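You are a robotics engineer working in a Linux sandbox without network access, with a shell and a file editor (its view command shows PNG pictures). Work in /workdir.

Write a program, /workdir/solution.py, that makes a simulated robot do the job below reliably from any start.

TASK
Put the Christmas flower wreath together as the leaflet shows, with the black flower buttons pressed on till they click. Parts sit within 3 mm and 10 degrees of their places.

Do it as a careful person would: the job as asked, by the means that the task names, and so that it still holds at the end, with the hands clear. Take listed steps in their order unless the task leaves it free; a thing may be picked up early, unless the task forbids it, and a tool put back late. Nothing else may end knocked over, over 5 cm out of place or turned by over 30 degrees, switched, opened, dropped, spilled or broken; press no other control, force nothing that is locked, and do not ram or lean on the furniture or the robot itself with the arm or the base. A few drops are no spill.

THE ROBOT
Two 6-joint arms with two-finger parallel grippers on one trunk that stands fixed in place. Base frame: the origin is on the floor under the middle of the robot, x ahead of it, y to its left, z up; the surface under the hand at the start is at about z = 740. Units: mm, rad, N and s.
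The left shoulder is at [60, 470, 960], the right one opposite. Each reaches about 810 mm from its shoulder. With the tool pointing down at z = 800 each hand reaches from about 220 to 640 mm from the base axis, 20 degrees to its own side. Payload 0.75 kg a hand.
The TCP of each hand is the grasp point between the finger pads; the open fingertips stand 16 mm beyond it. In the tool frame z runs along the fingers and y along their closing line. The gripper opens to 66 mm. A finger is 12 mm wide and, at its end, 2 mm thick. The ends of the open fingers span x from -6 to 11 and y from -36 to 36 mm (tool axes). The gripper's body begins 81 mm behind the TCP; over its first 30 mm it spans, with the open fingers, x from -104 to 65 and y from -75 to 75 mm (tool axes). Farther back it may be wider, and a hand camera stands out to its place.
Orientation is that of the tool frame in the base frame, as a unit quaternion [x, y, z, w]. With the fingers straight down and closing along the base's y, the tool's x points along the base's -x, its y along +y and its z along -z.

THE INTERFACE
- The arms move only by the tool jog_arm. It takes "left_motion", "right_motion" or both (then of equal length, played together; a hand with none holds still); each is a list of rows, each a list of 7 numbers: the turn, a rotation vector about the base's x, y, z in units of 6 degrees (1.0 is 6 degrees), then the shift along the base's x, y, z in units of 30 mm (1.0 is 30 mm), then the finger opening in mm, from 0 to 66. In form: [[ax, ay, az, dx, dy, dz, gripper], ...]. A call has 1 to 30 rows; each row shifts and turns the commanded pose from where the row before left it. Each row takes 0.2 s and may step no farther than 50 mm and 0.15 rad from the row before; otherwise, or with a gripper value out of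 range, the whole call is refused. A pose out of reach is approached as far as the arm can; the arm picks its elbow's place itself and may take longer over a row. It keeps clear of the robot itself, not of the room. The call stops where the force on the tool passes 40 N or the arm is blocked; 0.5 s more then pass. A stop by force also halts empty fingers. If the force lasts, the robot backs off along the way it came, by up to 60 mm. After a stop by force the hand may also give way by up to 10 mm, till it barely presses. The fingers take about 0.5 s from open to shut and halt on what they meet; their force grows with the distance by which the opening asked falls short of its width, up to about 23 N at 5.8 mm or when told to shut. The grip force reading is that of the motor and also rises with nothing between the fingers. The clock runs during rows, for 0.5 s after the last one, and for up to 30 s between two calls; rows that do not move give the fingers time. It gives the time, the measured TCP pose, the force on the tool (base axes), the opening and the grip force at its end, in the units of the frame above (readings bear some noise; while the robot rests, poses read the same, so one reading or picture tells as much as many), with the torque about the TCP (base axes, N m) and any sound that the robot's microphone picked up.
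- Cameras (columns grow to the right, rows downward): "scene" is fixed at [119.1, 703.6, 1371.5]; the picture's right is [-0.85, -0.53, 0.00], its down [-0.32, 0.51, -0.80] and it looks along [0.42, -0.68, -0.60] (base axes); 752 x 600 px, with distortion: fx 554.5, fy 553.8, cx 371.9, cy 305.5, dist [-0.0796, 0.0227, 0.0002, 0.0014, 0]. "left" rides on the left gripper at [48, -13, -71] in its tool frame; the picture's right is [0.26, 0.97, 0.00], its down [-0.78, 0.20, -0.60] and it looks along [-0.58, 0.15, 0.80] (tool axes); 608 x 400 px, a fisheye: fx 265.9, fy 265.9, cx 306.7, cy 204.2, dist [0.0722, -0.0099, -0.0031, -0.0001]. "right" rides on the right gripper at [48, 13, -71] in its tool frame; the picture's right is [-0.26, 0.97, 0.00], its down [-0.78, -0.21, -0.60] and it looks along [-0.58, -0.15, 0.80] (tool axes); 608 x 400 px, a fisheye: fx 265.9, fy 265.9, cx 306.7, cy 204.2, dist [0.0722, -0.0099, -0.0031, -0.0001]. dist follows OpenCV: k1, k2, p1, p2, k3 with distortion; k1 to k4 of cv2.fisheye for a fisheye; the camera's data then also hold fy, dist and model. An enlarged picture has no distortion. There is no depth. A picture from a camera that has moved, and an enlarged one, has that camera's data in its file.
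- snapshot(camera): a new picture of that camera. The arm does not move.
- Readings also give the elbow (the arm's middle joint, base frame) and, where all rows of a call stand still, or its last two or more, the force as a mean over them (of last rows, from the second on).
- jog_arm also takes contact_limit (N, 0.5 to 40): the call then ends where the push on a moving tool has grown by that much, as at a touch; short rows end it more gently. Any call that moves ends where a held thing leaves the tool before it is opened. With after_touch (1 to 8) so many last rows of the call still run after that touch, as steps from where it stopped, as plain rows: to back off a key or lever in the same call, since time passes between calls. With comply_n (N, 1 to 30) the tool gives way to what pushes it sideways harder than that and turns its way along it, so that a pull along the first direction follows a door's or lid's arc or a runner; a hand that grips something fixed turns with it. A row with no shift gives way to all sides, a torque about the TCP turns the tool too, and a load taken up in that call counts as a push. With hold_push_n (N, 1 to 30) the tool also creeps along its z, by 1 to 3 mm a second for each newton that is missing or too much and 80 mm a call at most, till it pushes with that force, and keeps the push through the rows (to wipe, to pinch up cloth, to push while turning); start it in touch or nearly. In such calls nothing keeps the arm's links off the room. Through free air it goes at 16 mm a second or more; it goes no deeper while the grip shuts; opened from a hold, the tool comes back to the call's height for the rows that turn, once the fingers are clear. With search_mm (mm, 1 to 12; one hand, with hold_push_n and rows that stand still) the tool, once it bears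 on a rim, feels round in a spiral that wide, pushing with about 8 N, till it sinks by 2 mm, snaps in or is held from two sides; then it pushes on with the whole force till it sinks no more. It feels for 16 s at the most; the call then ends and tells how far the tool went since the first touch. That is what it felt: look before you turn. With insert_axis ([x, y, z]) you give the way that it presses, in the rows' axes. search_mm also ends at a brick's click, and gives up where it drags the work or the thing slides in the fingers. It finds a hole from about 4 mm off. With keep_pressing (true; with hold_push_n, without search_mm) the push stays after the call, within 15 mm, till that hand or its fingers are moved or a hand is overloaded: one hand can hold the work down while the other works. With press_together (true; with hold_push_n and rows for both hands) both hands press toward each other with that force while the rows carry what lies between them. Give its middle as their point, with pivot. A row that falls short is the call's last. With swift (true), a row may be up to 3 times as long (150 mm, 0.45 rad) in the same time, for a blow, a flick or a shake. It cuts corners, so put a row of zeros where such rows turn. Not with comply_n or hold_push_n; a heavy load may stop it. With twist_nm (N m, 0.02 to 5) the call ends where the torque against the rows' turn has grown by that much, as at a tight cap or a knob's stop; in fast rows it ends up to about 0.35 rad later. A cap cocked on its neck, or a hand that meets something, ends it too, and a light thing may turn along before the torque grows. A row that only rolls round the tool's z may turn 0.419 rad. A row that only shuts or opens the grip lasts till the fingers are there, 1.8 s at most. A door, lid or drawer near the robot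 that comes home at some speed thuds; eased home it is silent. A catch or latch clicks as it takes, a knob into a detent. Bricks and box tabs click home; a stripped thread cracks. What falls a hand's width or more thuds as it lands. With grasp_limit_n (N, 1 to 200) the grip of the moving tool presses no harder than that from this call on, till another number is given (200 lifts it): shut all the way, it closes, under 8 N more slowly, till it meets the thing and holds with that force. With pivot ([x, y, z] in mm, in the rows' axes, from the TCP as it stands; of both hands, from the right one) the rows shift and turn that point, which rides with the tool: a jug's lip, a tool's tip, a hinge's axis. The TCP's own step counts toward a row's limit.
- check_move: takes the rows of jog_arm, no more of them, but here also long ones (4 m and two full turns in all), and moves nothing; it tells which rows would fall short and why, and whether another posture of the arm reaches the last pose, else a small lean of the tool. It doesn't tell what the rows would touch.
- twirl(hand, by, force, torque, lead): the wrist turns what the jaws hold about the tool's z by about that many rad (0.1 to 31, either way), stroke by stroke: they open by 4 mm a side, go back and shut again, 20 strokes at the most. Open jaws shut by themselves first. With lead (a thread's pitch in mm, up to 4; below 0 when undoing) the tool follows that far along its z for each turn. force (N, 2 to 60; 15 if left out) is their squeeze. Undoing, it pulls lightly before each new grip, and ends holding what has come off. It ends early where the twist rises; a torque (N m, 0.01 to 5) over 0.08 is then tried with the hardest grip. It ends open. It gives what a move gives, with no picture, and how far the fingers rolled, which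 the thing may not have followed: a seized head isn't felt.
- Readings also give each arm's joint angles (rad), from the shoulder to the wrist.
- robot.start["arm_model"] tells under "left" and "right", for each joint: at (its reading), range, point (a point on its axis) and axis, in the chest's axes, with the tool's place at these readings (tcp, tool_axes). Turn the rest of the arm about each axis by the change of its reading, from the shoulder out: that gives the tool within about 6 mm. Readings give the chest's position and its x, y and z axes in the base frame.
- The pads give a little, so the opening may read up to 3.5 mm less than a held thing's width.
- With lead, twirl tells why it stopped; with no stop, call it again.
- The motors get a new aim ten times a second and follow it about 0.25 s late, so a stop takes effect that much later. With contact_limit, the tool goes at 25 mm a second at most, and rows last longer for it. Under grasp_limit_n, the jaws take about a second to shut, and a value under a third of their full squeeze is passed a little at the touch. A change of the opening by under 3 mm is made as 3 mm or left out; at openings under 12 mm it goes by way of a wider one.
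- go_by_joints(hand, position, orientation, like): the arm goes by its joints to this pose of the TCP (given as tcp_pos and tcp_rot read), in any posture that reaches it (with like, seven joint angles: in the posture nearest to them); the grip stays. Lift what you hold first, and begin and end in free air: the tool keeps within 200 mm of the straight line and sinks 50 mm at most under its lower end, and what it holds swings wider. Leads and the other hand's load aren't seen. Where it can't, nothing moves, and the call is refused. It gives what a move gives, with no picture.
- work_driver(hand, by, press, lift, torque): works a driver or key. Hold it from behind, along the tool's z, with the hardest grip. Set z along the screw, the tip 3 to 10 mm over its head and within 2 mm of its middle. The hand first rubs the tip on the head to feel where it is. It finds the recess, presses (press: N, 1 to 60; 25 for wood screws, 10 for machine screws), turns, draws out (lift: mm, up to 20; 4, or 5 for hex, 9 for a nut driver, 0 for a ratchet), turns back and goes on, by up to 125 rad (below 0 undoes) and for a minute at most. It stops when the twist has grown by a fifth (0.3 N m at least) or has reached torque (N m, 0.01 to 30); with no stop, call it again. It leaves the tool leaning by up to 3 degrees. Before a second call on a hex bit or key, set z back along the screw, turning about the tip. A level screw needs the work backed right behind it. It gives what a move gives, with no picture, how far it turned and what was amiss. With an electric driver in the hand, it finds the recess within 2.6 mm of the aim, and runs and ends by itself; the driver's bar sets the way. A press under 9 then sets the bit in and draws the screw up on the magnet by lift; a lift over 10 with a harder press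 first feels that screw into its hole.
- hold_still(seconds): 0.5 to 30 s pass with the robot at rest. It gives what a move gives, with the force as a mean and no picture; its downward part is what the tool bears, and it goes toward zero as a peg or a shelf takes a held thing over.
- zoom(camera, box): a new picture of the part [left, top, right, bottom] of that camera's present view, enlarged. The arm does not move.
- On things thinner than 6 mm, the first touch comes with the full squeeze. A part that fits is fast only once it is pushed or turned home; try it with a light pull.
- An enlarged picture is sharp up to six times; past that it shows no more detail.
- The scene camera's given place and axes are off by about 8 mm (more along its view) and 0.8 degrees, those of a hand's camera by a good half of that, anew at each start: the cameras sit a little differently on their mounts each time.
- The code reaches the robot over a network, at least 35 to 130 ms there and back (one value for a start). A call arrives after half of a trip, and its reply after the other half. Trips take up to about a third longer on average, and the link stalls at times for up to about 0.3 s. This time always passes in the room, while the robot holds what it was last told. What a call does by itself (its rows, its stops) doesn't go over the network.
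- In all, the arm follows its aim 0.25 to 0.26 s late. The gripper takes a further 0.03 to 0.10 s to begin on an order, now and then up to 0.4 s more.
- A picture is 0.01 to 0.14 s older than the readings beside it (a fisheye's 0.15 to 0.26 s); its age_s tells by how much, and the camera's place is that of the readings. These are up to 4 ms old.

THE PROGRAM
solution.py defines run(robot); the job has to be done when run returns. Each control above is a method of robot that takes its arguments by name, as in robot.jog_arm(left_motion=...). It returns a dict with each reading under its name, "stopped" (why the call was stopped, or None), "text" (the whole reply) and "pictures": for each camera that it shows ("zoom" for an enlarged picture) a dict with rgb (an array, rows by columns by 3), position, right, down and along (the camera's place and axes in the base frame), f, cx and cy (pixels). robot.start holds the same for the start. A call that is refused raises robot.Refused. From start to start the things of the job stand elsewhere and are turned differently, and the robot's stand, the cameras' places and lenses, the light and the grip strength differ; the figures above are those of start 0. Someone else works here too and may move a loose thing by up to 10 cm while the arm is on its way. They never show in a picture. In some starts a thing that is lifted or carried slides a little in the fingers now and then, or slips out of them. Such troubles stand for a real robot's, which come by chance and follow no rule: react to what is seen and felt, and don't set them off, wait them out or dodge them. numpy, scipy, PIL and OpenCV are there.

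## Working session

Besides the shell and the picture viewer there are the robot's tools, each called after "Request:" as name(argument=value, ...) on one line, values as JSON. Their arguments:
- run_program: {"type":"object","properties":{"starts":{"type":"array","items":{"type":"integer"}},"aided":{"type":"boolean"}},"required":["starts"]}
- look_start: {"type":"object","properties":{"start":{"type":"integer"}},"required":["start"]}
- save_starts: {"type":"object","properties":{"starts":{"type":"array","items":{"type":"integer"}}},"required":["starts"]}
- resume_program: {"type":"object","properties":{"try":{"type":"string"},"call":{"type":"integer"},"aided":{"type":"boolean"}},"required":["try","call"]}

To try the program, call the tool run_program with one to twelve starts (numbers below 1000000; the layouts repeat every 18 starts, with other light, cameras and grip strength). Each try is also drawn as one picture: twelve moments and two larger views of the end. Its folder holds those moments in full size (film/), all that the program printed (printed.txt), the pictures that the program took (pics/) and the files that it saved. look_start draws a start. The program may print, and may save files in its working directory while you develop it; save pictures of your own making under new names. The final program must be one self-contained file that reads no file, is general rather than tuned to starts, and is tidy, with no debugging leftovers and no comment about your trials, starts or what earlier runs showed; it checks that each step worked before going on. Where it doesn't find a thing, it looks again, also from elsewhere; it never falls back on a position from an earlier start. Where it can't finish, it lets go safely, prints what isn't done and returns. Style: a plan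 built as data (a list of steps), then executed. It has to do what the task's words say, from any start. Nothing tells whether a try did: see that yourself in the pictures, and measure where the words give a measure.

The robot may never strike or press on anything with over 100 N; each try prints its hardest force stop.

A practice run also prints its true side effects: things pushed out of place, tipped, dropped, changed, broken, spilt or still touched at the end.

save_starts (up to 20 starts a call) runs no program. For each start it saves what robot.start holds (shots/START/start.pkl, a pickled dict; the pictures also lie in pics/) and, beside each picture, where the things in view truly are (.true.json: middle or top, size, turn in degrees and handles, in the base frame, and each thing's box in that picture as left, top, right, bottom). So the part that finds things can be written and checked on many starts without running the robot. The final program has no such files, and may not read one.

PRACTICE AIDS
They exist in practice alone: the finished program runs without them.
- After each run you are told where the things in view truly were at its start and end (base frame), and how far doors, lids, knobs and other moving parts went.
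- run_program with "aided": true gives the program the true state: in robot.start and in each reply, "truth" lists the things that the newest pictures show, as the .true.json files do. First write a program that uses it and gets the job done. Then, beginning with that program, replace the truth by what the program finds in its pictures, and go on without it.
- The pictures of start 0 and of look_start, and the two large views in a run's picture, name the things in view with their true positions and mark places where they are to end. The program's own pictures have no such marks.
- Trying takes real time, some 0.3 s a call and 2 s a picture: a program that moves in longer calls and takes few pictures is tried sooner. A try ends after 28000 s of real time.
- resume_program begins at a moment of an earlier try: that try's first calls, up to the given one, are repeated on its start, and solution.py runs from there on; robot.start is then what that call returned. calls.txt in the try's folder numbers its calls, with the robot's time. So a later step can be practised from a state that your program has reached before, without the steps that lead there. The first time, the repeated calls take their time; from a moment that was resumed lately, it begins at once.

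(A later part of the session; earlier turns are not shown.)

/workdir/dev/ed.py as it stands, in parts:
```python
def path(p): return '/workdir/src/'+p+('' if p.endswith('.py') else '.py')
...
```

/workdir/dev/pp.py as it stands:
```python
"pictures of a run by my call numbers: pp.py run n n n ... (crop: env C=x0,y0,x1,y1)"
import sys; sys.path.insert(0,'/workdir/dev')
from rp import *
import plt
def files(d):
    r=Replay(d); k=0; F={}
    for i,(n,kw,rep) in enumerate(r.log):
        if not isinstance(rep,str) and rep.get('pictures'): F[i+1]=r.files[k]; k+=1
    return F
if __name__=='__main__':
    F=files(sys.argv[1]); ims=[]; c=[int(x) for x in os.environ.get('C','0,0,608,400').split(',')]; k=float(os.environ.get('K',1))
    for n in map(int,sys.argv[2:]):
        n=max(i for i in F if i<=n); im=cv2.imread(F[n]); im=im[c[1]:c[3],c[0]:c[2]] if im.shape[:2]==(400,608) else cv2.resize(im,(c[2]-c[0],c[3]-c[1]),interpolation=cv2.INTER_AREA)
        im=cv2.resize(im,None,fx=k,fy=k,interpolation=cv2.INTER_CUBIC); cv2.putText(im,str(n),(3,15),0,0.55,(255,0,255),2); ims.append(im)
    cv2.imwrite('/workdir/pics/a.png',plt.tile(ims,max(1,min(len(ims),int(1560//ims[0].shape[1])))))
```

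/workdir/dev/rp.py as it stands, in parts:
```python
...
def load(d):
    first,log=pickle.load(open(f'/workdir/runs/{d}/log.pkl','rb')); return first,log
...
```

```bash
cd /workdir && cat runs/029_start106/notes.txt | cut -c1-200 | sed -n 1,140p
```

```text
[13 20] ring [442.03  78.63 754.84   1.04   2.26  -8.09] q 0.74 419 marks 144 244 [0.13 0.17 0.32 0.3  0.3  0.21]
[17 24] leaflet [747.    45.     0.24] 0.67
[19 28] found collar None [ 369.86 -292.72  753.2     0.04   -0.03   -0.63] 0.69
[19 28] found collar None [ 461.93 -192.65  753.41   -0.07    0.09   -0.56] 0.58
[19 28] found collar None [ 460.93 -293.88  753.27    0.      0.07   -0.54] 0.58
[19 28] found collar None [ 370.94 -191.5   752.52   -0.08   -0.04   -0.72] 0.61
[19 28] found candle None [ 550.03 -158.16  743.17   -0.28   -0.2     0.  ] 0.62
[19 28] found candle None [ 549.34 -215.16  743.62   -0.15   -0.15   -0.  ] 0.70
[19 28] found candle None [ 548.41 -272.74  743.82   -0.42   -0.09    0.  ] 0.58
[19 28] found candle None [ 545.92 -329.21  746.51   -0.33    0.06    0.  ] 0.66
[21 30] found collar None [ 459.86 -291.7   752.37    0.02    0.08   -0.54] 0.70
[21 30] found collar None [ 460.92 -190.48  752.49   -0.02    0.07   -0.47] 0.64
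[21 30] found collar None [ 370.19 -189.99  753.79   -0.1    -0.05   -0.04] 0.64
[21 30] found candle None [ 548.38 -156.02  742.72   -0.1    -0.32   -0.  ] 0.62
[21 30] found candle None [ 546.63 -327.33  743.25   -0.09   -0.18   -0.  ] 0.64
[21 30] found candle None [ 547.41 -213.26  743.86   -0.18   -0.13   -0.  ] 0.61
[21 30] found candle None [ 546.57 -270.39  744.43   -0.23    0.14    0.  ] 0.63
[24 38] ring [457.38  73.62 750.77   0.13  -1.89  -3.42] q 0.79 528 marks 178 295 [0.13 0.13 0.28 0.38 0.37 0.19]
[28 43] leaflet [750.    60.     0.32] 0.68
[30 46] found leaf pair None [395.74 478.95 749.01  -0.33  -0.05   2.84] 0.56
[30 46] found leaf pair None [399.47 411.85 755.1   -0.17  -0.1    3.24] 0.44
[30 46] found leaf pair None [402.82 347.29 755.41   0.13  -0.1    2.7 ] 0.58
[30 46] found leaf pair None [405.29 281.26 748.73   0.28  -0.03   2.2 ] 0.62
[30 46] found flower teal [498.87 351.37 749.6    0.16   0.18  -1.49] 0.67
[30 46] colour 239.0 127.0 66.0 0.35260117
[30 46] found flower orange [492.45 483.25 750.98  -0.25   0.12  45.82] 0.60
[30 46] colour 250.0 169.0 175.0 -0.08
[30 46] found flower pink [572.15 420.47 754.33   0.22  -0.1   20.77] 0.56
[30 46] colour 254.0 246.5 120.0 0.94402987
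[30 46] found flower yellow [577.3  290.83 754.96  -0.04  -0.25  23.7 ] 0.55
[30 46] found button None [623.42 349.85 741.43  -0.    -0.14   0.  ] 1.00
[30 46] found button None [637.85 516.98 745.37   0.01  -0.02   0.  ] 0.75
[30 46] found button None [471.64 410.18 738.49   0.17  -0.18  -0.  ] 0.99
[30 46] found button None [338.86 353.36 736.28  -0.02   0.31   0.  ] 1.00
[32 49] colour 239.0 160.5 171.0 -0.15441176
[32 49] found flower pink [568.47 413.27 752.88  -0.1   -0.05  20.73] 0.69
[32 49] found flower teal [494.23 343.76 754.68   0.    -0.05  -1.26] 0.75
[32 49] colour 247.0 198.0 84.5 0.69846153
[32 49] found flower yellow [574.65 282.8  754.95  -0.17   0.12  23.76] 0.66
[32 49] colour 244.0 133.0 66.0 0.3764045
[32 49] found flower orange [487.5  473.85 753.81   0.14   0.18  46.04] 0.66
[32 49] found button None [635.73 509.89 742.75   0.05  -0.03   0.  ] 1.00
[32 49] found button None [538.36 122.33 745.35   0.03  -0.    -0.  ] 0.58
[32 49] found button None [622.48 342.1  738.21   0.05  -0.22   0.  ] 0.99
[32 49] found button None [466.75 403.5  737.97   0.21   0.07   0.  ] 0.99
[32 49] STEP leaf pair None [ -97.5    0.     0.     0.     0.  -130. ]
[32 49] pose cost 0.06 1
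[34 54] found leaf pair None [401.08 475.8  758.32   0.09  -0.49   1.88] 0.70
[34 54] see [401.09 475.82 758.27   0.24  -0.6    1.84] 0.71 [0.27 0.15 0.61 0.02 0.01 0.  ]
[34 54] pose cost 0.05 1
[35 56] land [ 1.42  0.64  2.24  2.47 -6.99  1.81] [ 0.57  0.26  0.89  0.99 -2.8   0.73]
[36 59] land [ 0.77 -0.58  1.94  0.47 -4.99  1.81] [ 0.88  0.02  1.67  1.18 -4.79  1.45]
[37 61] land [ 0.76  0.74  0.65  0.53 -2.94 -2.16] [ 1.18  0.32  1.93  1.39 -5.97  0.59]
[38 61] at grip [-1.42 -0.8   0.01] [-0.34 -0.22  0.24] 0.77
[39 63] gap 19.60
[40 65] pose cost 1.41 2
[42 70] held [-1.17  0.18 -1.15  0.33  0.18 -0.03] 0.78 gap 19.60
[42 70] ring [448.05  75.35 755.69  -0.4   -0.32  -4.03] q 0.75 182 marks 50 86 [0.17 0.22 0.25 0.28 0.35 0.37]
[43 72] land [-0.29 -0.66  0.95  0.5  -3.66 -0.89] [ 1.06  0.06  2.31  1.59 -7.43  0.23]
[44 75] land [-1.9  -0.12 -1.46 -0.97 -1.2  -1.66] [ 0.3   0.01  1.73  1.2  -7.92 -0.43]
[45 78] land [ 0.06 -0.45  0.75  0.91 -1.73  2.82] [ 0.33 -0.17  2.03  1.56 -8.61  0.69]
[46 78] held [-1.21  0.17 -1.06  0.07  0.21  0.06] 0.79 gap 19.60
[46 78] ring [447.71  75.77 754.37  -0.07   0.    -3.98] q 0.72 134 marks 21 48 [0.16 0.22 0.22 0.27 0.32 0.37]
[46 78] misfit [ 0.38  0.05 27.51] [0.18 0.02 0.2 ]
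[48 80] held [-1.26  0.19 -0.96  0.07  0.26  0.07] 0.65 gap 19.60
[48 80] ring [447.46  75.59 754.24   0.08  -0.1   -4.  ] q 0.78 107 marks 8 20 [0.13 0.19 0.21 0.29 0.31 0.41]
[48 80] misfit [ 0.02 -0.02  0.53] [0.22 0.14 0.12]
[51 83] ring [447.55  75.94 754.38  -0.05  -0.07  -4.07] q 0.71 172 marks 42 90 [0.11 0.15 0.22 0.24 0.24 0.21]
[51 83] CHECK leaf pair [0.51 0.36 0.18 0.29 0.57 0.33] 0.67
[51 83] STEP leaf pair None [  0.   97.5   0.    0.    0.  140. ]
[51 83] pose cost 0.25 1
[53 88] found leaf pair None [400.6  410.72 756.86  -0.12  -0.09   1.67] 0.70
[53 88] see [400.6  410.72 756.84  -0.38  -0.17   1.66] 0.71 [0.26 0.16 0.65 0.02 0.01 0.  ]
[53 88] pose cost 0.26 1
[54 91] land [-0.06  0.67  0.21  4.04  7.69 -0.82] [ 0.3   0.09  2.11  3.18 -5.53  0.37]
[55 91] at grip [-0.46 -0.51  0.  ] [-0.54 -0.36  0.3 ] 0.74
[56 93] gap 19.60
[57 94] pose cost 0.15 1
[59 98] held [ 0.22  0.18 -0.07  0.5  -0.23  0.35] 0.65 gap 19.60
[59 98] ring [451.71  72.35 754.68  -0.07   0.02  -3.91] q 0.78 235 marks 86 144 [0.1  0.13 0.14 0.17 0.2  0.16]
[60 100] land [ 0.5  -0.26  0.39  0.89  6.59  1.95] [ 0.5  -0.01  2.27  3.54 -2.9   1.14]
[61 100] held [ 0.15  0.17  0.09  0.28 -0.03  0.49] 0.75 gap 19.60
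[61 100] ring [451.37  72.5  754.07  -0.08  -0.01  -3.91] q 0.75 245 marks 112 193 [0.08 0.11 0.11 0.14 0.18 0.12]
[61 100] misfit [ 0.8  -0.03 27.6 ] [0.32 0.58 0.23]
[62 103] land [-0.87  0.18  0.06  0.94  1.69  1.66] [ 0.15  0.06  2.29  3.91 -2.22  1.81]
[63 106] land [-1.59  1.32 -1.42 -0.59  7.49  1.69] [-0.48  0.59  1.72  3.67  0.77  2.48]
[64 108] land [ 0.15  0.93  0.74  1.98 -2.15 -0.22] [-0.42  0.96  2.02  4.47 -0.09  2.4 ]
[65 111] land [ 0.23 -0.81 -0.75 -2.91  0.69 -0.26] [-0.33  0.64  1.72  3.3   0.19  2.29]
[66 113] land [ 0.32 -0.14  0.15  3.45  0.3  -2.78] [-0.2   0.58  1.78  4.68  0.31  1.18]
[67 113] held [0.14 0.17 0.09 0.32 0.01 0.49] 0.79 gap 19.60
[67 113] ring [450.99  72.63 753.94  -0.03  -0.05  -4.02] q 0.76 251 marks 116 192 [0.08 0.12 0.11 0.14 0.17 0.11]
[67 113] misfit [ 0.54 -0.04 27.14] [ 0.22 -0.06 -0.05]
[69 116] held [ 0.17  0.19  0.01  0.37 -0.01  0.39] 0.69 gap 19.60
[69 116] ring [451.58  72.3  753.89  -0.02   0.    -3.92] q 0.76 210 marks 85 145 [0.09 0.13 0.1  0.11 0.17 0.13]
[69 116] misfit [-0.63  0.45  1.54] [ 0.12 -0.18 -0.13]
[71 120] land [-0.6  -0.83 -0.92 -9.19 -1.02  2.02] [-0.44  0.25  1.42  1.01 -0.1   1.99]
[72 123] land [-0.92  0.07 -1.91 -0.92 -0.87  0.28] [-0.81  0.28  0.65  0.64 -0.45  2.1 ]
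[73 125] land [-2.29  0.59  0.03  2.83  8.4   0.41] [-1.73  0.51  0.67  1.77  2.91  2.26]
[74 128] land [-0.55 -0.33  0.91  0.01  3.53 -1.52] [-1.95  0.38  1.03  1.78  4.32  1.66]
[75 130] land [ 1.13 -0.14  1.18  2.57 -6.13 -1.57] [-1.5   0.32  1.5   2.81  1.87  1.03]
[76 130] held [0.12 0.15 0.15 0.21 0.01 0.52] 0.78 gap 19.60
[76 130] ring [451.02  72.74 753.97  -0.04  -0.07  -3.86] q 0.76 244 marks 109 185 [0.08 0.12 0.12 0.15 0.18 0.12]
[76 130] misfit [ 1.88  0.12 28.24] [-0.17 -0.17 -0.03]
[77 133] land [ 0.88 -0.22  1.05 -1.46 -0.28 -1.32] [-1.14  0.24  1.92  2.22  1.76  0.5 ]
[78 136] land [-0.26 -0.23  0.54 -1.58 -0.33  5.74] [-1.25  0.14  2.14  1.59  1.63  2.8 ]
[79 136] held [0.12 0.16 0.13 0.08 0.11 0.57] 0.76 gap 19.60
[79 136] ring [451.18  72.92 754.09  -0.08   0.09  -3.8 ] q 0.76 248 marks 115 192 [0.08 0.11 0.11 0.14 0.17 0.11]
[79 136] misfit [-0.16 -0.44 27.41] [-0.05  0.06  0.32]
[81 138] held [0.13 0.17 0.09 0.12 0.04 0.51] 0.71 gap 19.60
[81 138] ring [451.14  72.66 754.18  -0.06   0.14  -3.75] q 0.75 206 marks 85 144 [0.09 0.13 0.11 0.11 0.17 0.13]
[81 138] misfit [-0.69 -0.1   2.1 ] [-0.2  -0.13  0.23]
[83 142] land [0.5  0.04 0.09 2.79 0.98 1.32] [-1.05  0.16  2.17  2.71  2.02  3.32]
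[84 142] held [ 0.13  0.14  0.14  0.13 -0.05  0.53] 0.79 gap 19.60
[84 142] ring [450.75  73.1  753.99  -0.03   0.02  -3.59] q 0.77 250 marks 116 192 [0.08 0.11 0.11 0.14 0.18 0.12]
[84 142] misfit [ 1.29  0.22 27.13] [ 0.09 -0.04 -0.08]
[85 145] land [-1.51  0.18 -0.06 -1.28  3.86 -1.3 ] [-1.65  0.23  2.15  2.19  3.56  2.8 ]
[86 148] land [ 0.49 -0.02  0.92 -1.66 -2.46 -1.37] [-1.46  0.22  2.51  1.53  2.58  2.26]
[87 148] held [ 0.13  0.15  0.12  0.23 -0.09  0.51] 0.76 gap 19.60
[87 148] ring [450.7   73.45 754.16  -0.07   0.09  -3.54] q 0.75 243 marks 111 188 [0.08 0.12 0.12 0.14 0.18 0.12]
[87 148] misfit [ 0.83 -0.12 27.72] [-0.07 -0.23 -0.15]
[88 150] land [ 0.05  0.61  0.04 -0.12  1.89  1.81] [-1.43  0.47  2.53  1.48  3.34  2.98]
[89 153] land [-0.31 -0.68  0.14  0.4  -0.04  1.8 ] [-1.56  0.19  2.59  1.64  3.32  3.7 ]
[90 156] land [ 0.68 -0.64 -0.26  2.35  0.5  -0.03] [-1.29 -0.06  2.48  2.58  3.52  3.69]
[91 158] land [ 0.76  0.23  0.63 -1.47 -0.52 -2.69] [-0.98  0.03  2.73  1.99  3.31  2.61]
[92 161] land [ 0.18  0.85  0.    0.55 -8.26 -0.13] [-0.91  0.37  2.74  2.21  0.01  2.56]
[93 161] held [ 0.13  0.14  0.13  0.41 -0.06  0.47] 0.77 gap 19.60
[93 161] ring [450.96  73.25 753.8   -0.02  -0.04  -3.53] q 0.77 251 marks 116 194 [0.08 0.11 0.11 0.14 0.18 0.12]
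[93 161] misfit [-0.24  0.84 27.16] [-0.16 -0.38 -0.05]
[95 163] held [ 0.18  0.17  0.06  0.52 -0.14  0.4 ] 0.69 gap 19.60
[95 163] ring [450.7   73.52 754.01  -0.04  -0.01  -3.39] q 0.76 214 marks 85 150 [0.09 0.13 0.1  0.12 0.16 0.12]
[95 163] misfit [-0.61  0.52  2.18] [-0.28 -0.45 -0.14]
[97 167] land [-0.59 -0.56  1.08  1.67  1.03  0.08] [-1.15  0.14  3.17  2.88  0.43  2.59]
[98 170] land [ 0.29  0.07  0.88 -0.26  0.51  0.06] [-1.03  0.17  3.52  2.78  0.63  2.61]
[99 170] held [ 0.16  0.17  0.11  0.58 -0.17  0.47] 0.75 gap 19.60
[99 170] ring [450.29  74.33 753.9   -0.01   0.01  -2.93] q 0.76 244 marks 110 186 [0.08 0.12 0.11 0.15 0.18 0.12]
[99 170] misfit [ 1.71  0.32 27.9 ] [ 0.   -0.04 -0.38]
[100 173] land [-0.7   0.59  0.21  1.47  4.02 -2.17] [-1.31  0.41  3.6   3.37  2.24  1.74]
[101 175] land [-0.15 -0.28 -2.72 -3.29 -1.46  1.45] [-1.37  0.3   2.52  2.05  1.65  2.32]
[102 178] land [-1.6   0.27 -0.41 -3.82  0.47  1.45] [-2.01  0.4   2.35  0.52  1.84  2.9 ]
[103 180] land [ 0.22  0.36  0.99  3.08 -1.78 -2.93] [-1.92  0.55  2.75  1.75  1.13  1.73]
```

```bash
cd /workdir && for s in 101 102 103 104 105 106; do echo == $s; grep -E "held|slid\?" runs/029_start$s/notes.txt | awk '{print}' | wc -l; grep -E "TROUBLE|STOP|HEARD|slid\?|cpu" runs/029_start$s/notes.txt | cut -c1-190; done
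```

```text
== 101
46
[227 424] TROUBLE the flower does not go on
[289 542] slid? 0.09 0.21
[289 542] TROUBLE the flower is not in the hand
[299 568] TROUBLE the flower is not where it was
[315 594] TROUBLE the flower is not where it was
[318 601] cpu 19.27
== 102
16
[263 430] TROUBLE the flower is out of reach
[273 445] TROUBLE the flower is out of reach
[283 460] TROUBLE the flower is out of reach
[293 475] TROUBLE the flower is out of reach
[296 482] cpu 25.84
== 103
51
[175 326] TROUBLE the leaf pair does not go on
[252 499] TROUBLE the leaf pair does not go on
[307 618] slid? 0.43 0.65
[346 716] slid? 0.24 0.67
[347 721] TROUBLE the leaf pair does not go on
[360 752] TROUBLE what looked like a leaf pair is none
[363 758] cpu 24.48
== 104
54
[212 337] slid? 0.58 0.93
[355 566] HEARD snap
[380 600] HEARD snap
[450 693] slid? 0.28 0.51
[458 708] slid? 0.52 0.62
[459 710] STOP jog_arm stopped in row 5 (left hand): the force on the tool passed its limit at 40 N (the readings are from after the stop); the commanded pose is now the measured one []
[459 710] TROUBLE the hand was stopped on its way down
[468 728] STOP jog_arm stopped in row 8 (left hand): the force on the tool passed its limit at 40 N (the readings are from after the stop); the commanded pose is now the measured one []
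[468 728] TROUBLE in put_back the hand was stopped on its way down
[469 729] STOP jog_arm stopped in row 1 (left hand): the force on the tool changed by as much as was asked; the commanded pose now lies on the row's line, as far along as the tool got []
[477 741] TROUBLE the button is not where it was
[486 754] TROUBLE what looked like a button is none
[508 789] STOP jog_arm stopped in row 3 (left hand): the held thing left the tool; the commanded pose is now the measured one []
[508 789] TROUBLE the hand was stopped on its way down
[509 790] HEARD thud, thud
[513 798] cpu 31.77
== 105
37
[50 84] slid? 0.46 0.73
[93 162] TROUBLE the leaf pair does not go on
[129 232] TROUBLE the leaf pair is not where it was
[220 373] TROUBLE the leaf pair does not go on
[263 445] STOP jog_arm stopped in row 9 (left hand): the force on the tool passed its limit at 42 N (the readings are from after the stop); the commanded pose is now the measured one []
[263 445] TROUBLE the hand was stopped on its way down
[268 453] cpu 17.67
== 106
51
[119 207] TROUBLE the leaf pair does not go on
[174 299] TROUBLE the leaf pair does not go on
[233 412] slid? 0.53 0.64
[252 443] TROUBLE the leaf pair does not go on
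[265 470] TROUBLE the leaf pair is not where it was
[268 476] cpu 11.57
```

```bash
cd /workdir && ls runs/029_start104 runs/029_start104/film; grep -vE "found|colour|pose cost" runs/029_start104/notes.txt | awk -F'[][ ]' '$2>=415 && $2<=520' | cut -c1-190
```

```text
runs/029_start104:
calls.txt
film
film.png
floor060.png
floor123.png
floor261.png
floor395.png
log.pkl
notes.txt
pics
printed.txt
solution.py

runs/029_start104/film:
00_0s.png
01_42s.png
02_69s.png
03_105s.png
04_132s.png
05_190s.png
06_239s.png
07_335s.png
08_418s.png
09_581s.png
10_683s.png
11_798s.png
[415 642] ring [ 522.61   91.53  754.45   -0.22    0.06 -153.2 ] q 0.81 172 marks 80 109 [0.07 0.15 0.16 0.35 0.16 0.15]
[415 642] plan -36.43 1 7 265 -31.93 left [  7.07 -21.5    1.05]
[418 650] ring [ 525.74   92.54  754.04    0.01    0.1  -152.94] q 0.79 269 marks 122 184 [0.07 0.09 0.12 0.2  0.14 0.12]
[419 653] land [ 1.58  0.1   3.11 10.52 -7.67  0.33] [ 0.47 -3.24 -3.02  3.55  2.21 -2.17]
[420 656] land [ 1.3  -0.89  1.87  0.6  -5.15  1.84] [ 0.99 -3.6  -2.28  3.79  0.15 -1.44]
[421 657] band gap 51.50
[422 659] slid [ 521.03   95.84  754.12    0.31   -0.27 -133.56] [ 520.4    97.84 -132.94] 49.90
[423 659] ring [ 519.03   89.46  754.22    0.09   -0.05 -139.02] q 0.78 152 marks 68 99 [0.07 0.12 0.11 0.23 0.11 0.13]
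[424 661] slid [ 515.82  105.75  754.32    0.47   -0.09 -113.88] [ 515.05  103.15 -112.94] 49.80
[425 661] ring [ 515.79  104.58  754.22    0.16    0.01 -114.8 ] q 0.81 163 marks 74 103 [0.07 0.11 0.1  0.2  0.12 0.13]
[426 662] slid [509.23 110.32 753.82   0.09   0.15 -93.38] [509.69 108.46 -92.94] 49.70
[427 662] ring [509.28 110.18 753.89  -0.02   0.11 -93.6 ] q 0.81 164 marks 76 105 [0.09 0.1  0.11 0.18 0.18 0.12]
[430 666] ring [509.18 109.74 754.47   0.01   0.07 -94.01] q 0.79 271 marks 117 180 [0.09 0.09 0.11 0.15 0.13 0.11]
[430 666] plan -39.59 2 7 0 inf None 0
[430 666] STEP button None [ -0.  -97.5  16.    0.    0.  -90. ]
[433 669] ways [0.84 0.48 0.22 0.22 0.18 0.24 0.15 0.15 0.16 0.17 0.16 0.17 0.17 0.22]
[433 669] see [420.95 263.41 748.09   0.05  -0.72  -0.  ] 0.84 [0.09 0.06 0.25 0.01 0.01 0.  ]
[434 672] land [-1.67 -0.77  0.85 -8.53 -0.51 -2.84] [ 0.32 -3.9  -1.94  0.38 -0.05 -2.57]
[435 675] land [-0.16 -0.23  1.15 -1.89  4.43  1.42] [ 0.26 -4.   -1.47 -0.38  1.72 -2.01]
[436 675] at grip [ 0.93  0.4  -1.22] [ 0.21 -1.5  -0.1 ] 0.75
[437 676] gap 14.80
[441 681] held [ 0.65  0.55 -6.74  0.63 -0.82 14.92] 0.75 gap 14.80
[441 681] ring [510.64 110.61 753.79   0.03   0.07 -93.72] q 0.79 194 marks 85 117 [0.13 0.1  0.17 0.17 0.24 0.17]
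[442 683] land [ 0.72 -0.37 -0.14 -2.63  2.24 -1.1 ] [ 0.55 -4.14 -1.53 -1.43  2.62 -2.45]
[443 686] land [ 0.85 -1.03  0.14 -0.62 -3.34  0.91] [ 0.88 -4.56 -1.47 -1.68  1.28 -2.08]
[444 689] land [ 1.01  0.15 -1.44  1.76  1.79  0.79] [ 1.29 -4.5  -2.05 -0.98  2.   -1.77]
[445 691] land [ 0.39 -0.38 -0.26  3.14 -1.96  0.92] [ 1.44 -4.65 -2.15  0.28  1.21 -1.4 ]
[447 691] held [ 0.6   0.55 -6.65  0.76 -0.81 14.92] 0.78 gap 14.80
[447 691] ring [510.99 110.73 753.81   0.07  -0.03 -93.64] q 0.77 179 marks 75 107 [0.12 0.1  0.15 0.17 0.26 0.19]
[447 691] misfit [ 0.15 -0.56 10.9 ] [ 0.1  -0.23 -0.04]
[450 693] slid? 0.28 0.51
[450 693] held [ -4.3   -1.46   5.2    1.79 -17.26  14.88] 0.51 gap 14.60
[450 693] ring [510.9  110.66 753.8    0.06   0.03 -93.57] q 0.77 180 marks 74 107 [0.12 0.09 0.14 0.16 0.25 0.19]
[450 693] misfit [-2.13 -2.2  12.55] [-11.74 -12.35  -0.01]
[452 698] land [ 0.81  1.48  5.2  -5.57 -3.87 -0.51] [ 1.77 -4.06 -0.07 -1.95 -0.34 -1.6 ]
[453 700] land [ 0.97 -2.15  0.76 -2.57 -7.09 -2.63] [ 2.16 -4.91  0.23 -2.98 -3.17 -2.66]
[454 703] land [ 0.2  -1.62  0.36 -0.92  2.22  2.33] [ 2.24 -5.56  0.37 -3.35 -2.29 -1.72]
[455 706] land [-0.32 -1.03  0.4   3.14 -2.91  2.82] [ 2.11 -5.97  0.53 -2.09 -3.45 -0.6 ]
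[456 708] land [ 0.43 -0.13  0.34 -0.24  0.35  2.3 ] [ 2.28 -6.03  0.67 -2.19 -3.31  0.32]
[458 708] slid? 0.52 0.62
[458 708] held [ -2.79  -1.43   7.42   3.21 -31.92  15.15] 0.62 gap 14.50
[458 708] ring [508.98 110.12 752.3   -0.13   0.27 -94.73] q 0.80 160 marks 60 84 [0.09 0.13 0.18 0.21 0.33 0.2 ]
[458 708] misfit [ 4.78  0.23 14.07] [ -9.97 -10.9    1.55]
[459 710] STOP jog_arm stopped in row 5 (left hand): the force on the tool passed its limit at 40 N (the readings are from after the stop); the commanded pose is now the measured one []
[459 710] TROUBLE the hand was stopped on its way down
[464 719] land [ 3.75  1.66  9.42  1.56 -8.34  7.46] [ 1.5   0.67  3.77  0.62 -3.34  2.98]
[465 721] land [0.01 0.61 8.92 5.69 2.06 4.86] [ 1.5   0.91  7.34  2.9  -2.51  4.93]
[466 724] land [-0.35  0.19  8.84  4.56  3.56  2.91] [ 1.36  0.98 10.87  4.72 -1.09  6.09]
[467 726] land [ 1.05 -1.05  8.62  2.09  0.68  5.93] [ 1.78  0.56 14.32  5.56 -0.82  8.46]
[468 728] STOP jog_arm stopped in row 8 (left hand): the force on the tool passed its limit at 40 N (the readings are from after the stop); the commanded pose is now the measured one []
[468 728] TROUBLE in put_back the hand was stopped on its way down
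[469 729] STOP jog_arm stopped in row 1 (left hand): the force on the tool changed by as much as was asked; the commanded pose now lies on the row's line, as far along as the tool got []
[475 737] ring [510.75 109.1  754.89  -0.05   0.05 -95.97] q 0.85 371 marks 167 228 [0.12 0.12 0.31 0.41 0.33 0.16]
[475 737] STEP button None [ -0.  -97.5  16.    0.    0.  -90. ]
[477 741] TROUBLE the button is not where it was
[481 747] ring [510.78 108.96 755.11  -0.04  -0.07 -96.16] q 0.82 465 marks 190 284 [0.12 0.12 0.29 0.34 0.32 0.17]
[481 747] STEP button None [ -0.  -97.5  16.    0.    0.  -90. ]
[486 754] ways [0.34 0.22 0.4  0.15 0.31 0.27 0.14 0.4  0.4  0.12 0.24 0.15 0.12 0.43]
[486 754] see [419.97 268.   750.42  21.77  86.11 -14.05] 0.43 [0.15 0.08 0.47 0.01 0.01 0.01]
[486 754] TROUBLE what looked like a button is none
[490 760] ring [510.11 109.78 753.35   0.14   0.11 -96.02] q 0.82 457 marks 192 284 [0.13 0.12 0.3  0.34 0.33 0.17]
[490 760] STEP button None [ -0.  -97.5  16.    0.    0.  -90. ]
[493 764] ways [0.84 0.55 0.24 0.23 0.17 0.25 0.19 0.18 0.2  0.15 0.22 0.19 0.18 0.24]
[493 764] see [611.13 330.82 739.45  -0.06  -0.61  -0.  ] 0.84 [0.1  0.05 0.29 0.01 0.01 0.  ]
[494 767] land [ 0.3   1.44 -0.68  2.77  1.61  1.57] [ 0.12  0.57 -0.27  1.11  0.64  0.63]
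[495 770] land [-1.9   0.76 -1.45  0.14  7.35  1.38] [-0.64  0.88 -0.85  1.17  3.58  1.18]
[496 772] land [ 0.14  0.16  1.22  3.03 -0.42 -0.35] [-0.59  0.94 -0.36  2.38  3.41  1.04]
[497 772] at grip [ 0.08 -0.1  -1.24] [-0.33 -1.31  0.03] 0.75
[498 774] gap 14.50
[502 779] held [ 0.35  0.44 -9.76  0.43 -0.85 15.03] 0.83 gap 14.40
[502 779] ring [509.56 111.82 754.05  -0.03   0.02 -94.69] q 0.74 190 marks 79 126 [0.13 0.1  0.16 0.17 0.22 0.16]
[503 782] land [ 0.84 -1.02  1.74 -4.68 -2.23 -0.06] [-0.25  0.54  0.33  0.51  2.52  1.02]
[504 785] land [ 1.78  0.82  2.64  0.97 -0.24 -0.04] [0.46 0.87 1.39 0.9  2.43 1.  ]
[505 787] land [-0.38 -0.42  0.63 -4.01 -4.21 -2.66] [ 0.31  0.7   1.64 -0.71  0.74 -0.06]
[507 787] held [ 0.32  0.47 -9.67  0.55 -0.8  15.03] 0.82 gap 14.40
[507 787] ring [509.9  112.25 754.09   0.02  -0.01 -94.56] q 0.79 186 marks 75 105 [0.12 0.09 0.16 0.17 0.25 0.19]
[507 787] misfit [-0.43 -0.78 11.54] [-0.27 -0.04 -0.29]
[508 789] STOP jog_arm stopped in row 3 (left hand): the held thing left the tool; the commanded pose is now the measured one []
[508 789] TROUBLE the hand was stopped on its way down
[509 790] HEARD thud, thud
[513 798] cpu 31.77
```

```bash
cd /workdir && C=150,100,450,400 K=1.25 python3 dev/pp.py 029_start104 446 447 449 450 457 458 506 507 && sed -n '500,513p' runs/029_start104/calls.txt | cut -c1-260; python3 - <<'E'
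import sys; sys.path.insert(0,'/workdir/dev')
from rp import *
f,log=load('029_start104')
for i in (447,448,507,508):
    n,k,r=log[i-1]
    print(i,n,np.round(k.get('left_motion',[]),2).tolist()); print(r['text'][:900])
E
```

```text
500 779.3 s jog_arm
501 779.3 s snapshot
502 779.4 s zoom
503 782.0 s jog_arm
504 784.6 s jog_arm
505 787.2 s jog_arm
506 787.3 s snapshot
507 787.4 s zoom
508 789.0 s jog_arm
509 790.3 s jog_arm
510 791.9 s jog_arm
511 792.9 s jog_arm
512 793.8 s go_by_joints
513 798.3 s jog_arm
447 zoom []
5.28 times; it has an f, cx and cy of its own
448 jog_arm [[0.02, -0.01, -0.01, -0.08, -0.16, -0.18, 0.0], [0.0, -0.0, 0.0, 0.0, -0.0, -0.1, 0.0], [0.0, -0.0, 0.0, 0.0, -0.0, -0.1, 0.0], [0.0, -0.0, 0.0, 0.0, -0.0, -0.1, 0.0], [0.0, 0.0, 0.0, 0.0, 0.0, 0.0, 0.0]]
time_s: 693.1
left_tcp_pos: [417.6, 112.2, 794.8]
left_tcp_rot: [0.419, 0.907, -0.032, 0.007]
left_wrist_force: [-3.6, 7.3, 10.3]
left_moment: [0.21, 0.12, -0.04]
left_finger_gap: 14.6
left_gripper_force: 27.9
left_joint angles: [0.764, 0.714, 0.0, 1.396, 0.066, 1.0, -0.136]
left_elbow: [234.0, 303.0, 1148.1]
right_tcp_pos: [301.7, -469.7, 998.0]
right_tcp_rot: [0.002, 0.999, -0.036, -0.015]
right_wrist_force: [-0.2, 0.2, -0.1]
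right_moment: [-0.01, -0.01, 0.01]
right_finger_gap: 66.0
right_gripper_force: 0.0
right_joint angles: [0.059, -0.342, 0.0, 2.133, -0.07, 1.386, 0.077]
right_elbow: [15.9, -473.0, 1263.0]
left joints allow a turn about the tool's z of: [2.793, -3.142]
chest position: [-0.1, 0.1, 960.1]
chest axes: [[1.0, 0.0, 0.0001], [0.0, 1.0, 0.0], [-0.0001, 0.0, 1.0]]
507 zoom []
5.40 times; it has an f, cx and cy of its own
508 jog_arm [[-0.17, -0.42, -0.01, 0.16, -0.23, 1.32, 0.0], [0.15, -0.06, 0.03, -0.02, 0.0, 0.43, 0.0], [-0.0, 0.0, -0.0, 0.0, -0.0, -0.0, 0.0], [0.21, 0.39, 0.02, -0.13, 0.22, -1.08, 0.0], [-0.07, 0.03, -0.0, 0.0, 0.01, -0.24, 0.0], [-0.06, 0.03, -0.0, 0.0, 0.0, -0.2, 0.0], [-0.04, 0.02, -0.0, 0.0, 0.0, -0.14, 0.0], [-0.02, 0.01, -0.0, 0.0, 0.0, -0.08, 0.0], [-0.01, 0.0, -0.0, 0.0, 0.0, -0.02, 0.0], [0.0, 0.0, 0.0, 0.0, 0.0, 0.0, 0.0]]
time_s: 789.0
left_tcp_pos: [415.6, 115.7, 836.0]
left_tcp_rot: [0.428, 0.903, -0.017, 0.005]
left_wrist_force: [3.4, -2.8, 0.6]
left_moment: [0.25, 0.15, -0.01]
left_finger_gap: 0.0
left_gripper_force: 22.0
left_joint angles: [0.771, 0.641, 0.0, 1.377, 0.033, 1.105, -0.127]
left_elbow: [223.0, 312.0, 1165.0]
right_tcp_pos: [301.7, -469.7, 998.0]
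right_tcp_rot: [0.002, 0.999, -0.036, -0.015]
right_wrist_force: [-0.3, -0.1, -0.8]
right_moment: [-0.02, -0.01, 0.02]
right_finger_gap: 66.0
right_gripper_force: 0.0
right_joint angles: [0.059, -0.342, 0.0, 2.133, -0.07, 1.386, 0.077]
right_elbow: [15.9, -473.0, 1263.0]
left joints allow a turn about the tool's z of: [2.793, -3.142]
chest position: [0.1, -0.2, 960.1]
chest axes: [[1.0, 0.0, 0.0], [0.0, 1.0, 0.0], [0.0, 0.0, 1.0]]
stops so far: 2, the hardest at 40 N
stopped in row 3 (left hand): the held thing left the tool; the commanded pose 
```

View /workdir/pics/a.png

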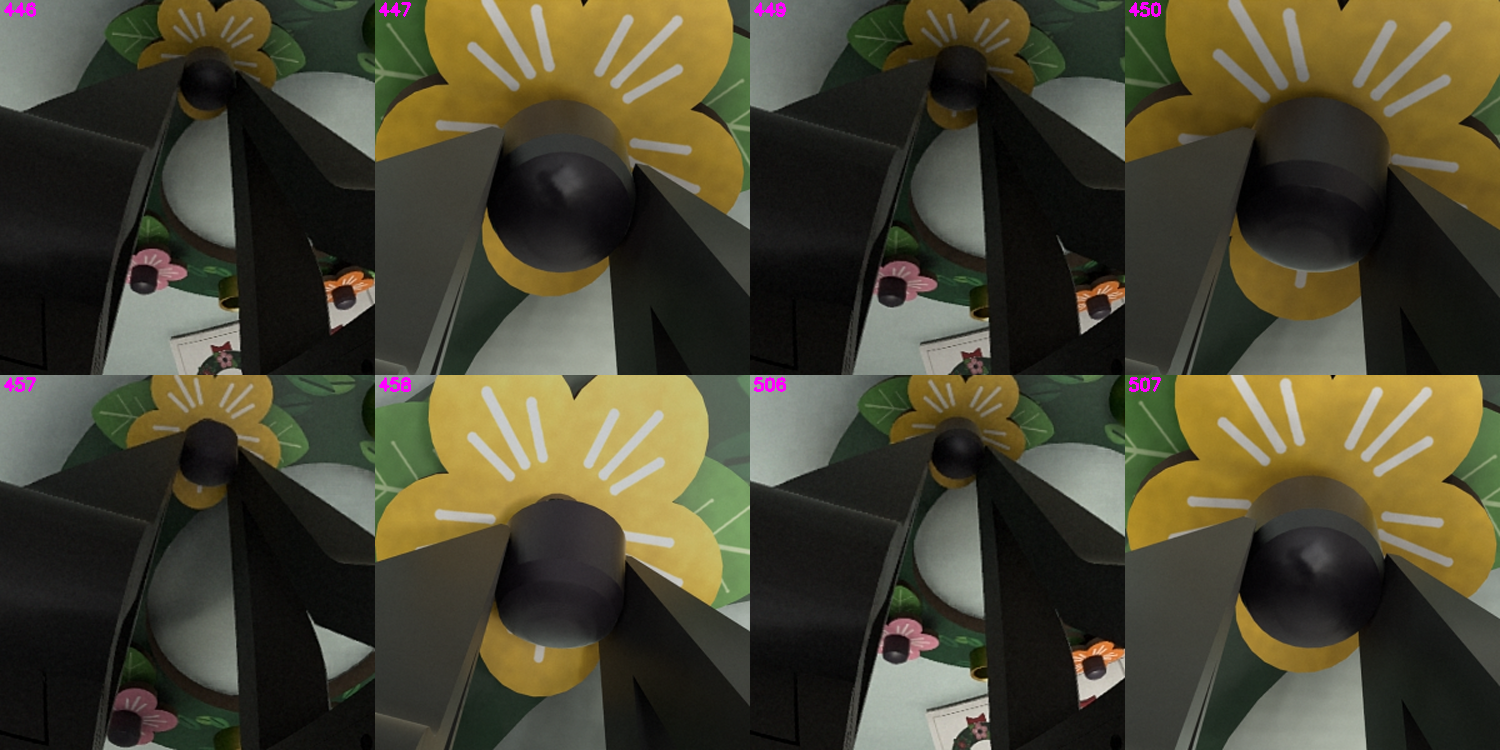

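```bash
cd /workdir && grep -E "land|STEP|plan|band" runs/029_start104/notes.txt | awk -F'[][ ]' '$2>=255 && $2<=420' | cut -c1-150; python3 - <<'E'
import sys; sys.path.insert(0,'/workdir/dev')
from rp import *
import collections
for s in range(101,107):
    f,log=load('029_start%d'%s)
    keys=collections.Counter()
    for i,(n,k,r) in enumerate(log):
        if isinstance(r,str): continue
        for l in r['text'].split('\n'):
            key=l.split(':')[0][:60]
            if not any(key.startswith(a) for a in ('time_s','left_','right_','chest','left joints','right joints')) and 'times;' not in l: keys[key]+=1
    print(s,dict(keys))
E
```

```text
[261 420] plan -28.11 0 7 148 -22.26 left [-8.71  7.22 -1.57]
[264 427] land [ 1.05  0.81 -1.44 -0.28 -1.94  4.67] [ 1.37 -1.03 -0.04  3.77 -0.19  0.44]
[265 428] band gap 51.50
[278 442] plan -32.24 1 7 190 -29.07 left [ 6.34 32.37 -1.31]
[281 449] land [-0.44 -0.05 -0.2  -0.16  3.51 -2.02] [ 1.2  -1.05 -0.12  3.71  1.21 -0.37]
[282 450] band gap 51.60
[293 460] plan -37.20 2 7 0 inf None 0
[293 460] STEP flower pink [97.5  0.   8.   0.   0.   0. ]
[296 469] land [-0.6  -0.51  1.11 -3.04  3.66  1.01] [ 0.96 -1.26  0.33  2.49  2.67  0.03]
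[302 478] land [-0.68 -0.78 -0.87 -4.33  2.61 -1.05] [ 0.68 -1.57 -0.02  0.76  3.72 -0.39]
[303 480] land [ 0.55  0.43  0.4   6.07 -2.81 -2.38] [ 0.91 -1.4   0.14  3.19  2.59 -1.34]
[304 483] land [ 0.22  0.67  0.03  1.65  2.97 -0.93] [ 1.   -1.13  0.15  3.85  3.78 -1.71]
[305 486] land [-0.75 -0.93 -0.78 -0.36  1.09  6.29] [ 0.69 -1.5  -0.16  3.7   4.22  0.8 ]
[306 488] land [ 0.72 -0.94 -0.    0.14 -5.13 -0.71] [ 0.98 -1.87 -0.16  3.76  2.17  0.52]
[308 491] land [-0.42 -0.58 -1.09 -7.97  2.73  0.39] [ 0.81 -2.1  -0.6   0.57  3.26  0.67]
[309 493] land [ 0.91 -0.73  0.88  4.37 -2.52  0.83] [ 1.18 -2.39 -0.24  2.32  2.25  1.  ]
[310 496] land [-0.01  0.48  0.8   2.2   1.31 -1.07] [ 1.17 -2.2   0.07  3.2   2.77  0.58]
[316 501] STEP flower orange [ 0.  97.5  8.   0.   0.  90. ]
[319 508] land [-0.84  0.07  0.67 -2.19 -1.42 -0.24] [ 0.84 -2.17  0.34  2.32  2.2   0.48]
[325 519] land [ 0.27 -0.78 -2.45  1.37 -2.13 -3.61] [ 0.95 -2.48 -0.64  2.87  1.35 -0.96]
[326 522] land [ 1.27 -0.08 -0.63  3.95 -5.52  2.39] [ 1.45 -2.52 -0.89  4.45 -0.86 -0.01]
[327 524] land [-0.24  0.23  0.55  4.05 -1.2  -1.64] [ 1.36 -2.43 -0.67  6.07 -1.34 -0.67]
[333 529] STEP button None [97.5  0.  16.   0.   0.   0. ]
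[340 540] land [-2.4   0.43  0.61 -7.2  -2.12  2.85] [ 0.4  -2.25 -0.43  3.19 -2.18  0.47]
[341 543] land [-0.73  0.78  0.32 -4.4   1.4   6.8 ] [ 0.1  -1.94 -0.3   1.43 -1.62  3.19]
[348 554] land [ 0.97 -0.96 -0.26 -0.54 -2.75 -7.35] [ 0.49 -2.33 -0.4   1.21 -2.72  0.25]
[349 556] land [ 0.8   0.19 -1.74  3.33  5.03 -1.3 ] [ 0.81 -2.25 -1.1   2.54 -0.71 -0.27]
[350 559] land [-0.85 -0.57 -1.83  0.28  8.18 -3.39] [ 0.47 -2.48 -1.83  2.65  2.56 -1.62]
[351 562] land [ 0.44 -0.71 -0.04 -1.86  1.42  0.71] [ 0.65 -2.76 -1.85  1.91  3.13 -1.34]
[352 564] land [-0.26  0.17 -0.36 -1.98 -4.91  0.97] [ 0.54 -2.69 -1.99  1.12  1.17 -0.95]
[362 570] STEP button None [ 0.  97.5 16.   0.   0.  90. ]
[366 577] land [ 0.15 -0.24  1.73 -3.85 -2.53 -1.17] [ 0.61 -2.79 -1.3  -0.42  0.16 -1.42]
[367 580] land [ 0.4  -0.29  1.22 -1.96 -4.55  0.89] [ 0.76 -2.9  -0.81 -1.2  -1.66 -1.06]
[374 590] land [ 0.89  0.1  -1.3  -0.24  3.59 -2.83] [ 1.12 -2.86 -1.33 -1.3  -0.23 -2.19]
[375 593] land [ 1.31  0.27 -1.12  3.2   0.86 -0.86] [ 1.64 -2.76 -1.78 -0.02  0.12 -2.54]
[376 595] land [-0.43 -1.16 -0.6  -0.29  3.76  1.63] [ 1.47 -3.22 -2.02 -0.14  1.62 -1.88]
[377 598] land [ 0.19  0.38 -0.82 -0.43 -0.82 -0.85] [ 1.55 -3.07 -2.35 -0.31  1.29 -2.23]
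[395 615] plan -31.67 0 7 376 -25.16 left [  4.91 -17.2    1.83]
[398 622] land [-2.5  -0.58 -2.59  2.4   8.42 -2.13] [ 0.55 -3.3  -3.39  0.65  4.66 -3.08]
[399 624] land [-1.78  0.04 -2.2  -3.27  1.54  1.93] [-0.16 -3.28 -4.27 -0.66  5.28 -2.31]
[400 626] band gap 51.40
[415 642] plan -36.43 1 7 265 -31.93 left [  7.07 -21.5    1.05]
[419 653] land [ 1.58  0.1   3.11 10.52 -7.67  0.33] [ 0.47 -3.24 -3.02  3.55  2.21 -2.17]
[420 656] land [ 1.3  -0.89  1.87  0.6  -5.15  1.84] [ 0.99 -3.6  -2.28  3.79  0.15 -1.44]
101 {'taken': 102}
102 {'taken': 112}
103 {'taken': 108}
104 {'taken': 158, 'heard': 3, 'stops so far': 41, 'stopped in row 5 (left hand)': 1, 'stopped in row 8 (left hand)': 1, 'stopped in row 1 (left hand)': 1, 'stopped in row 3 (left hand)': 1}
105 {'taken': 87, 'stops so far': 6, 'stopped in row 9 (left hand)': 1}
106 {'taken': 76}
```

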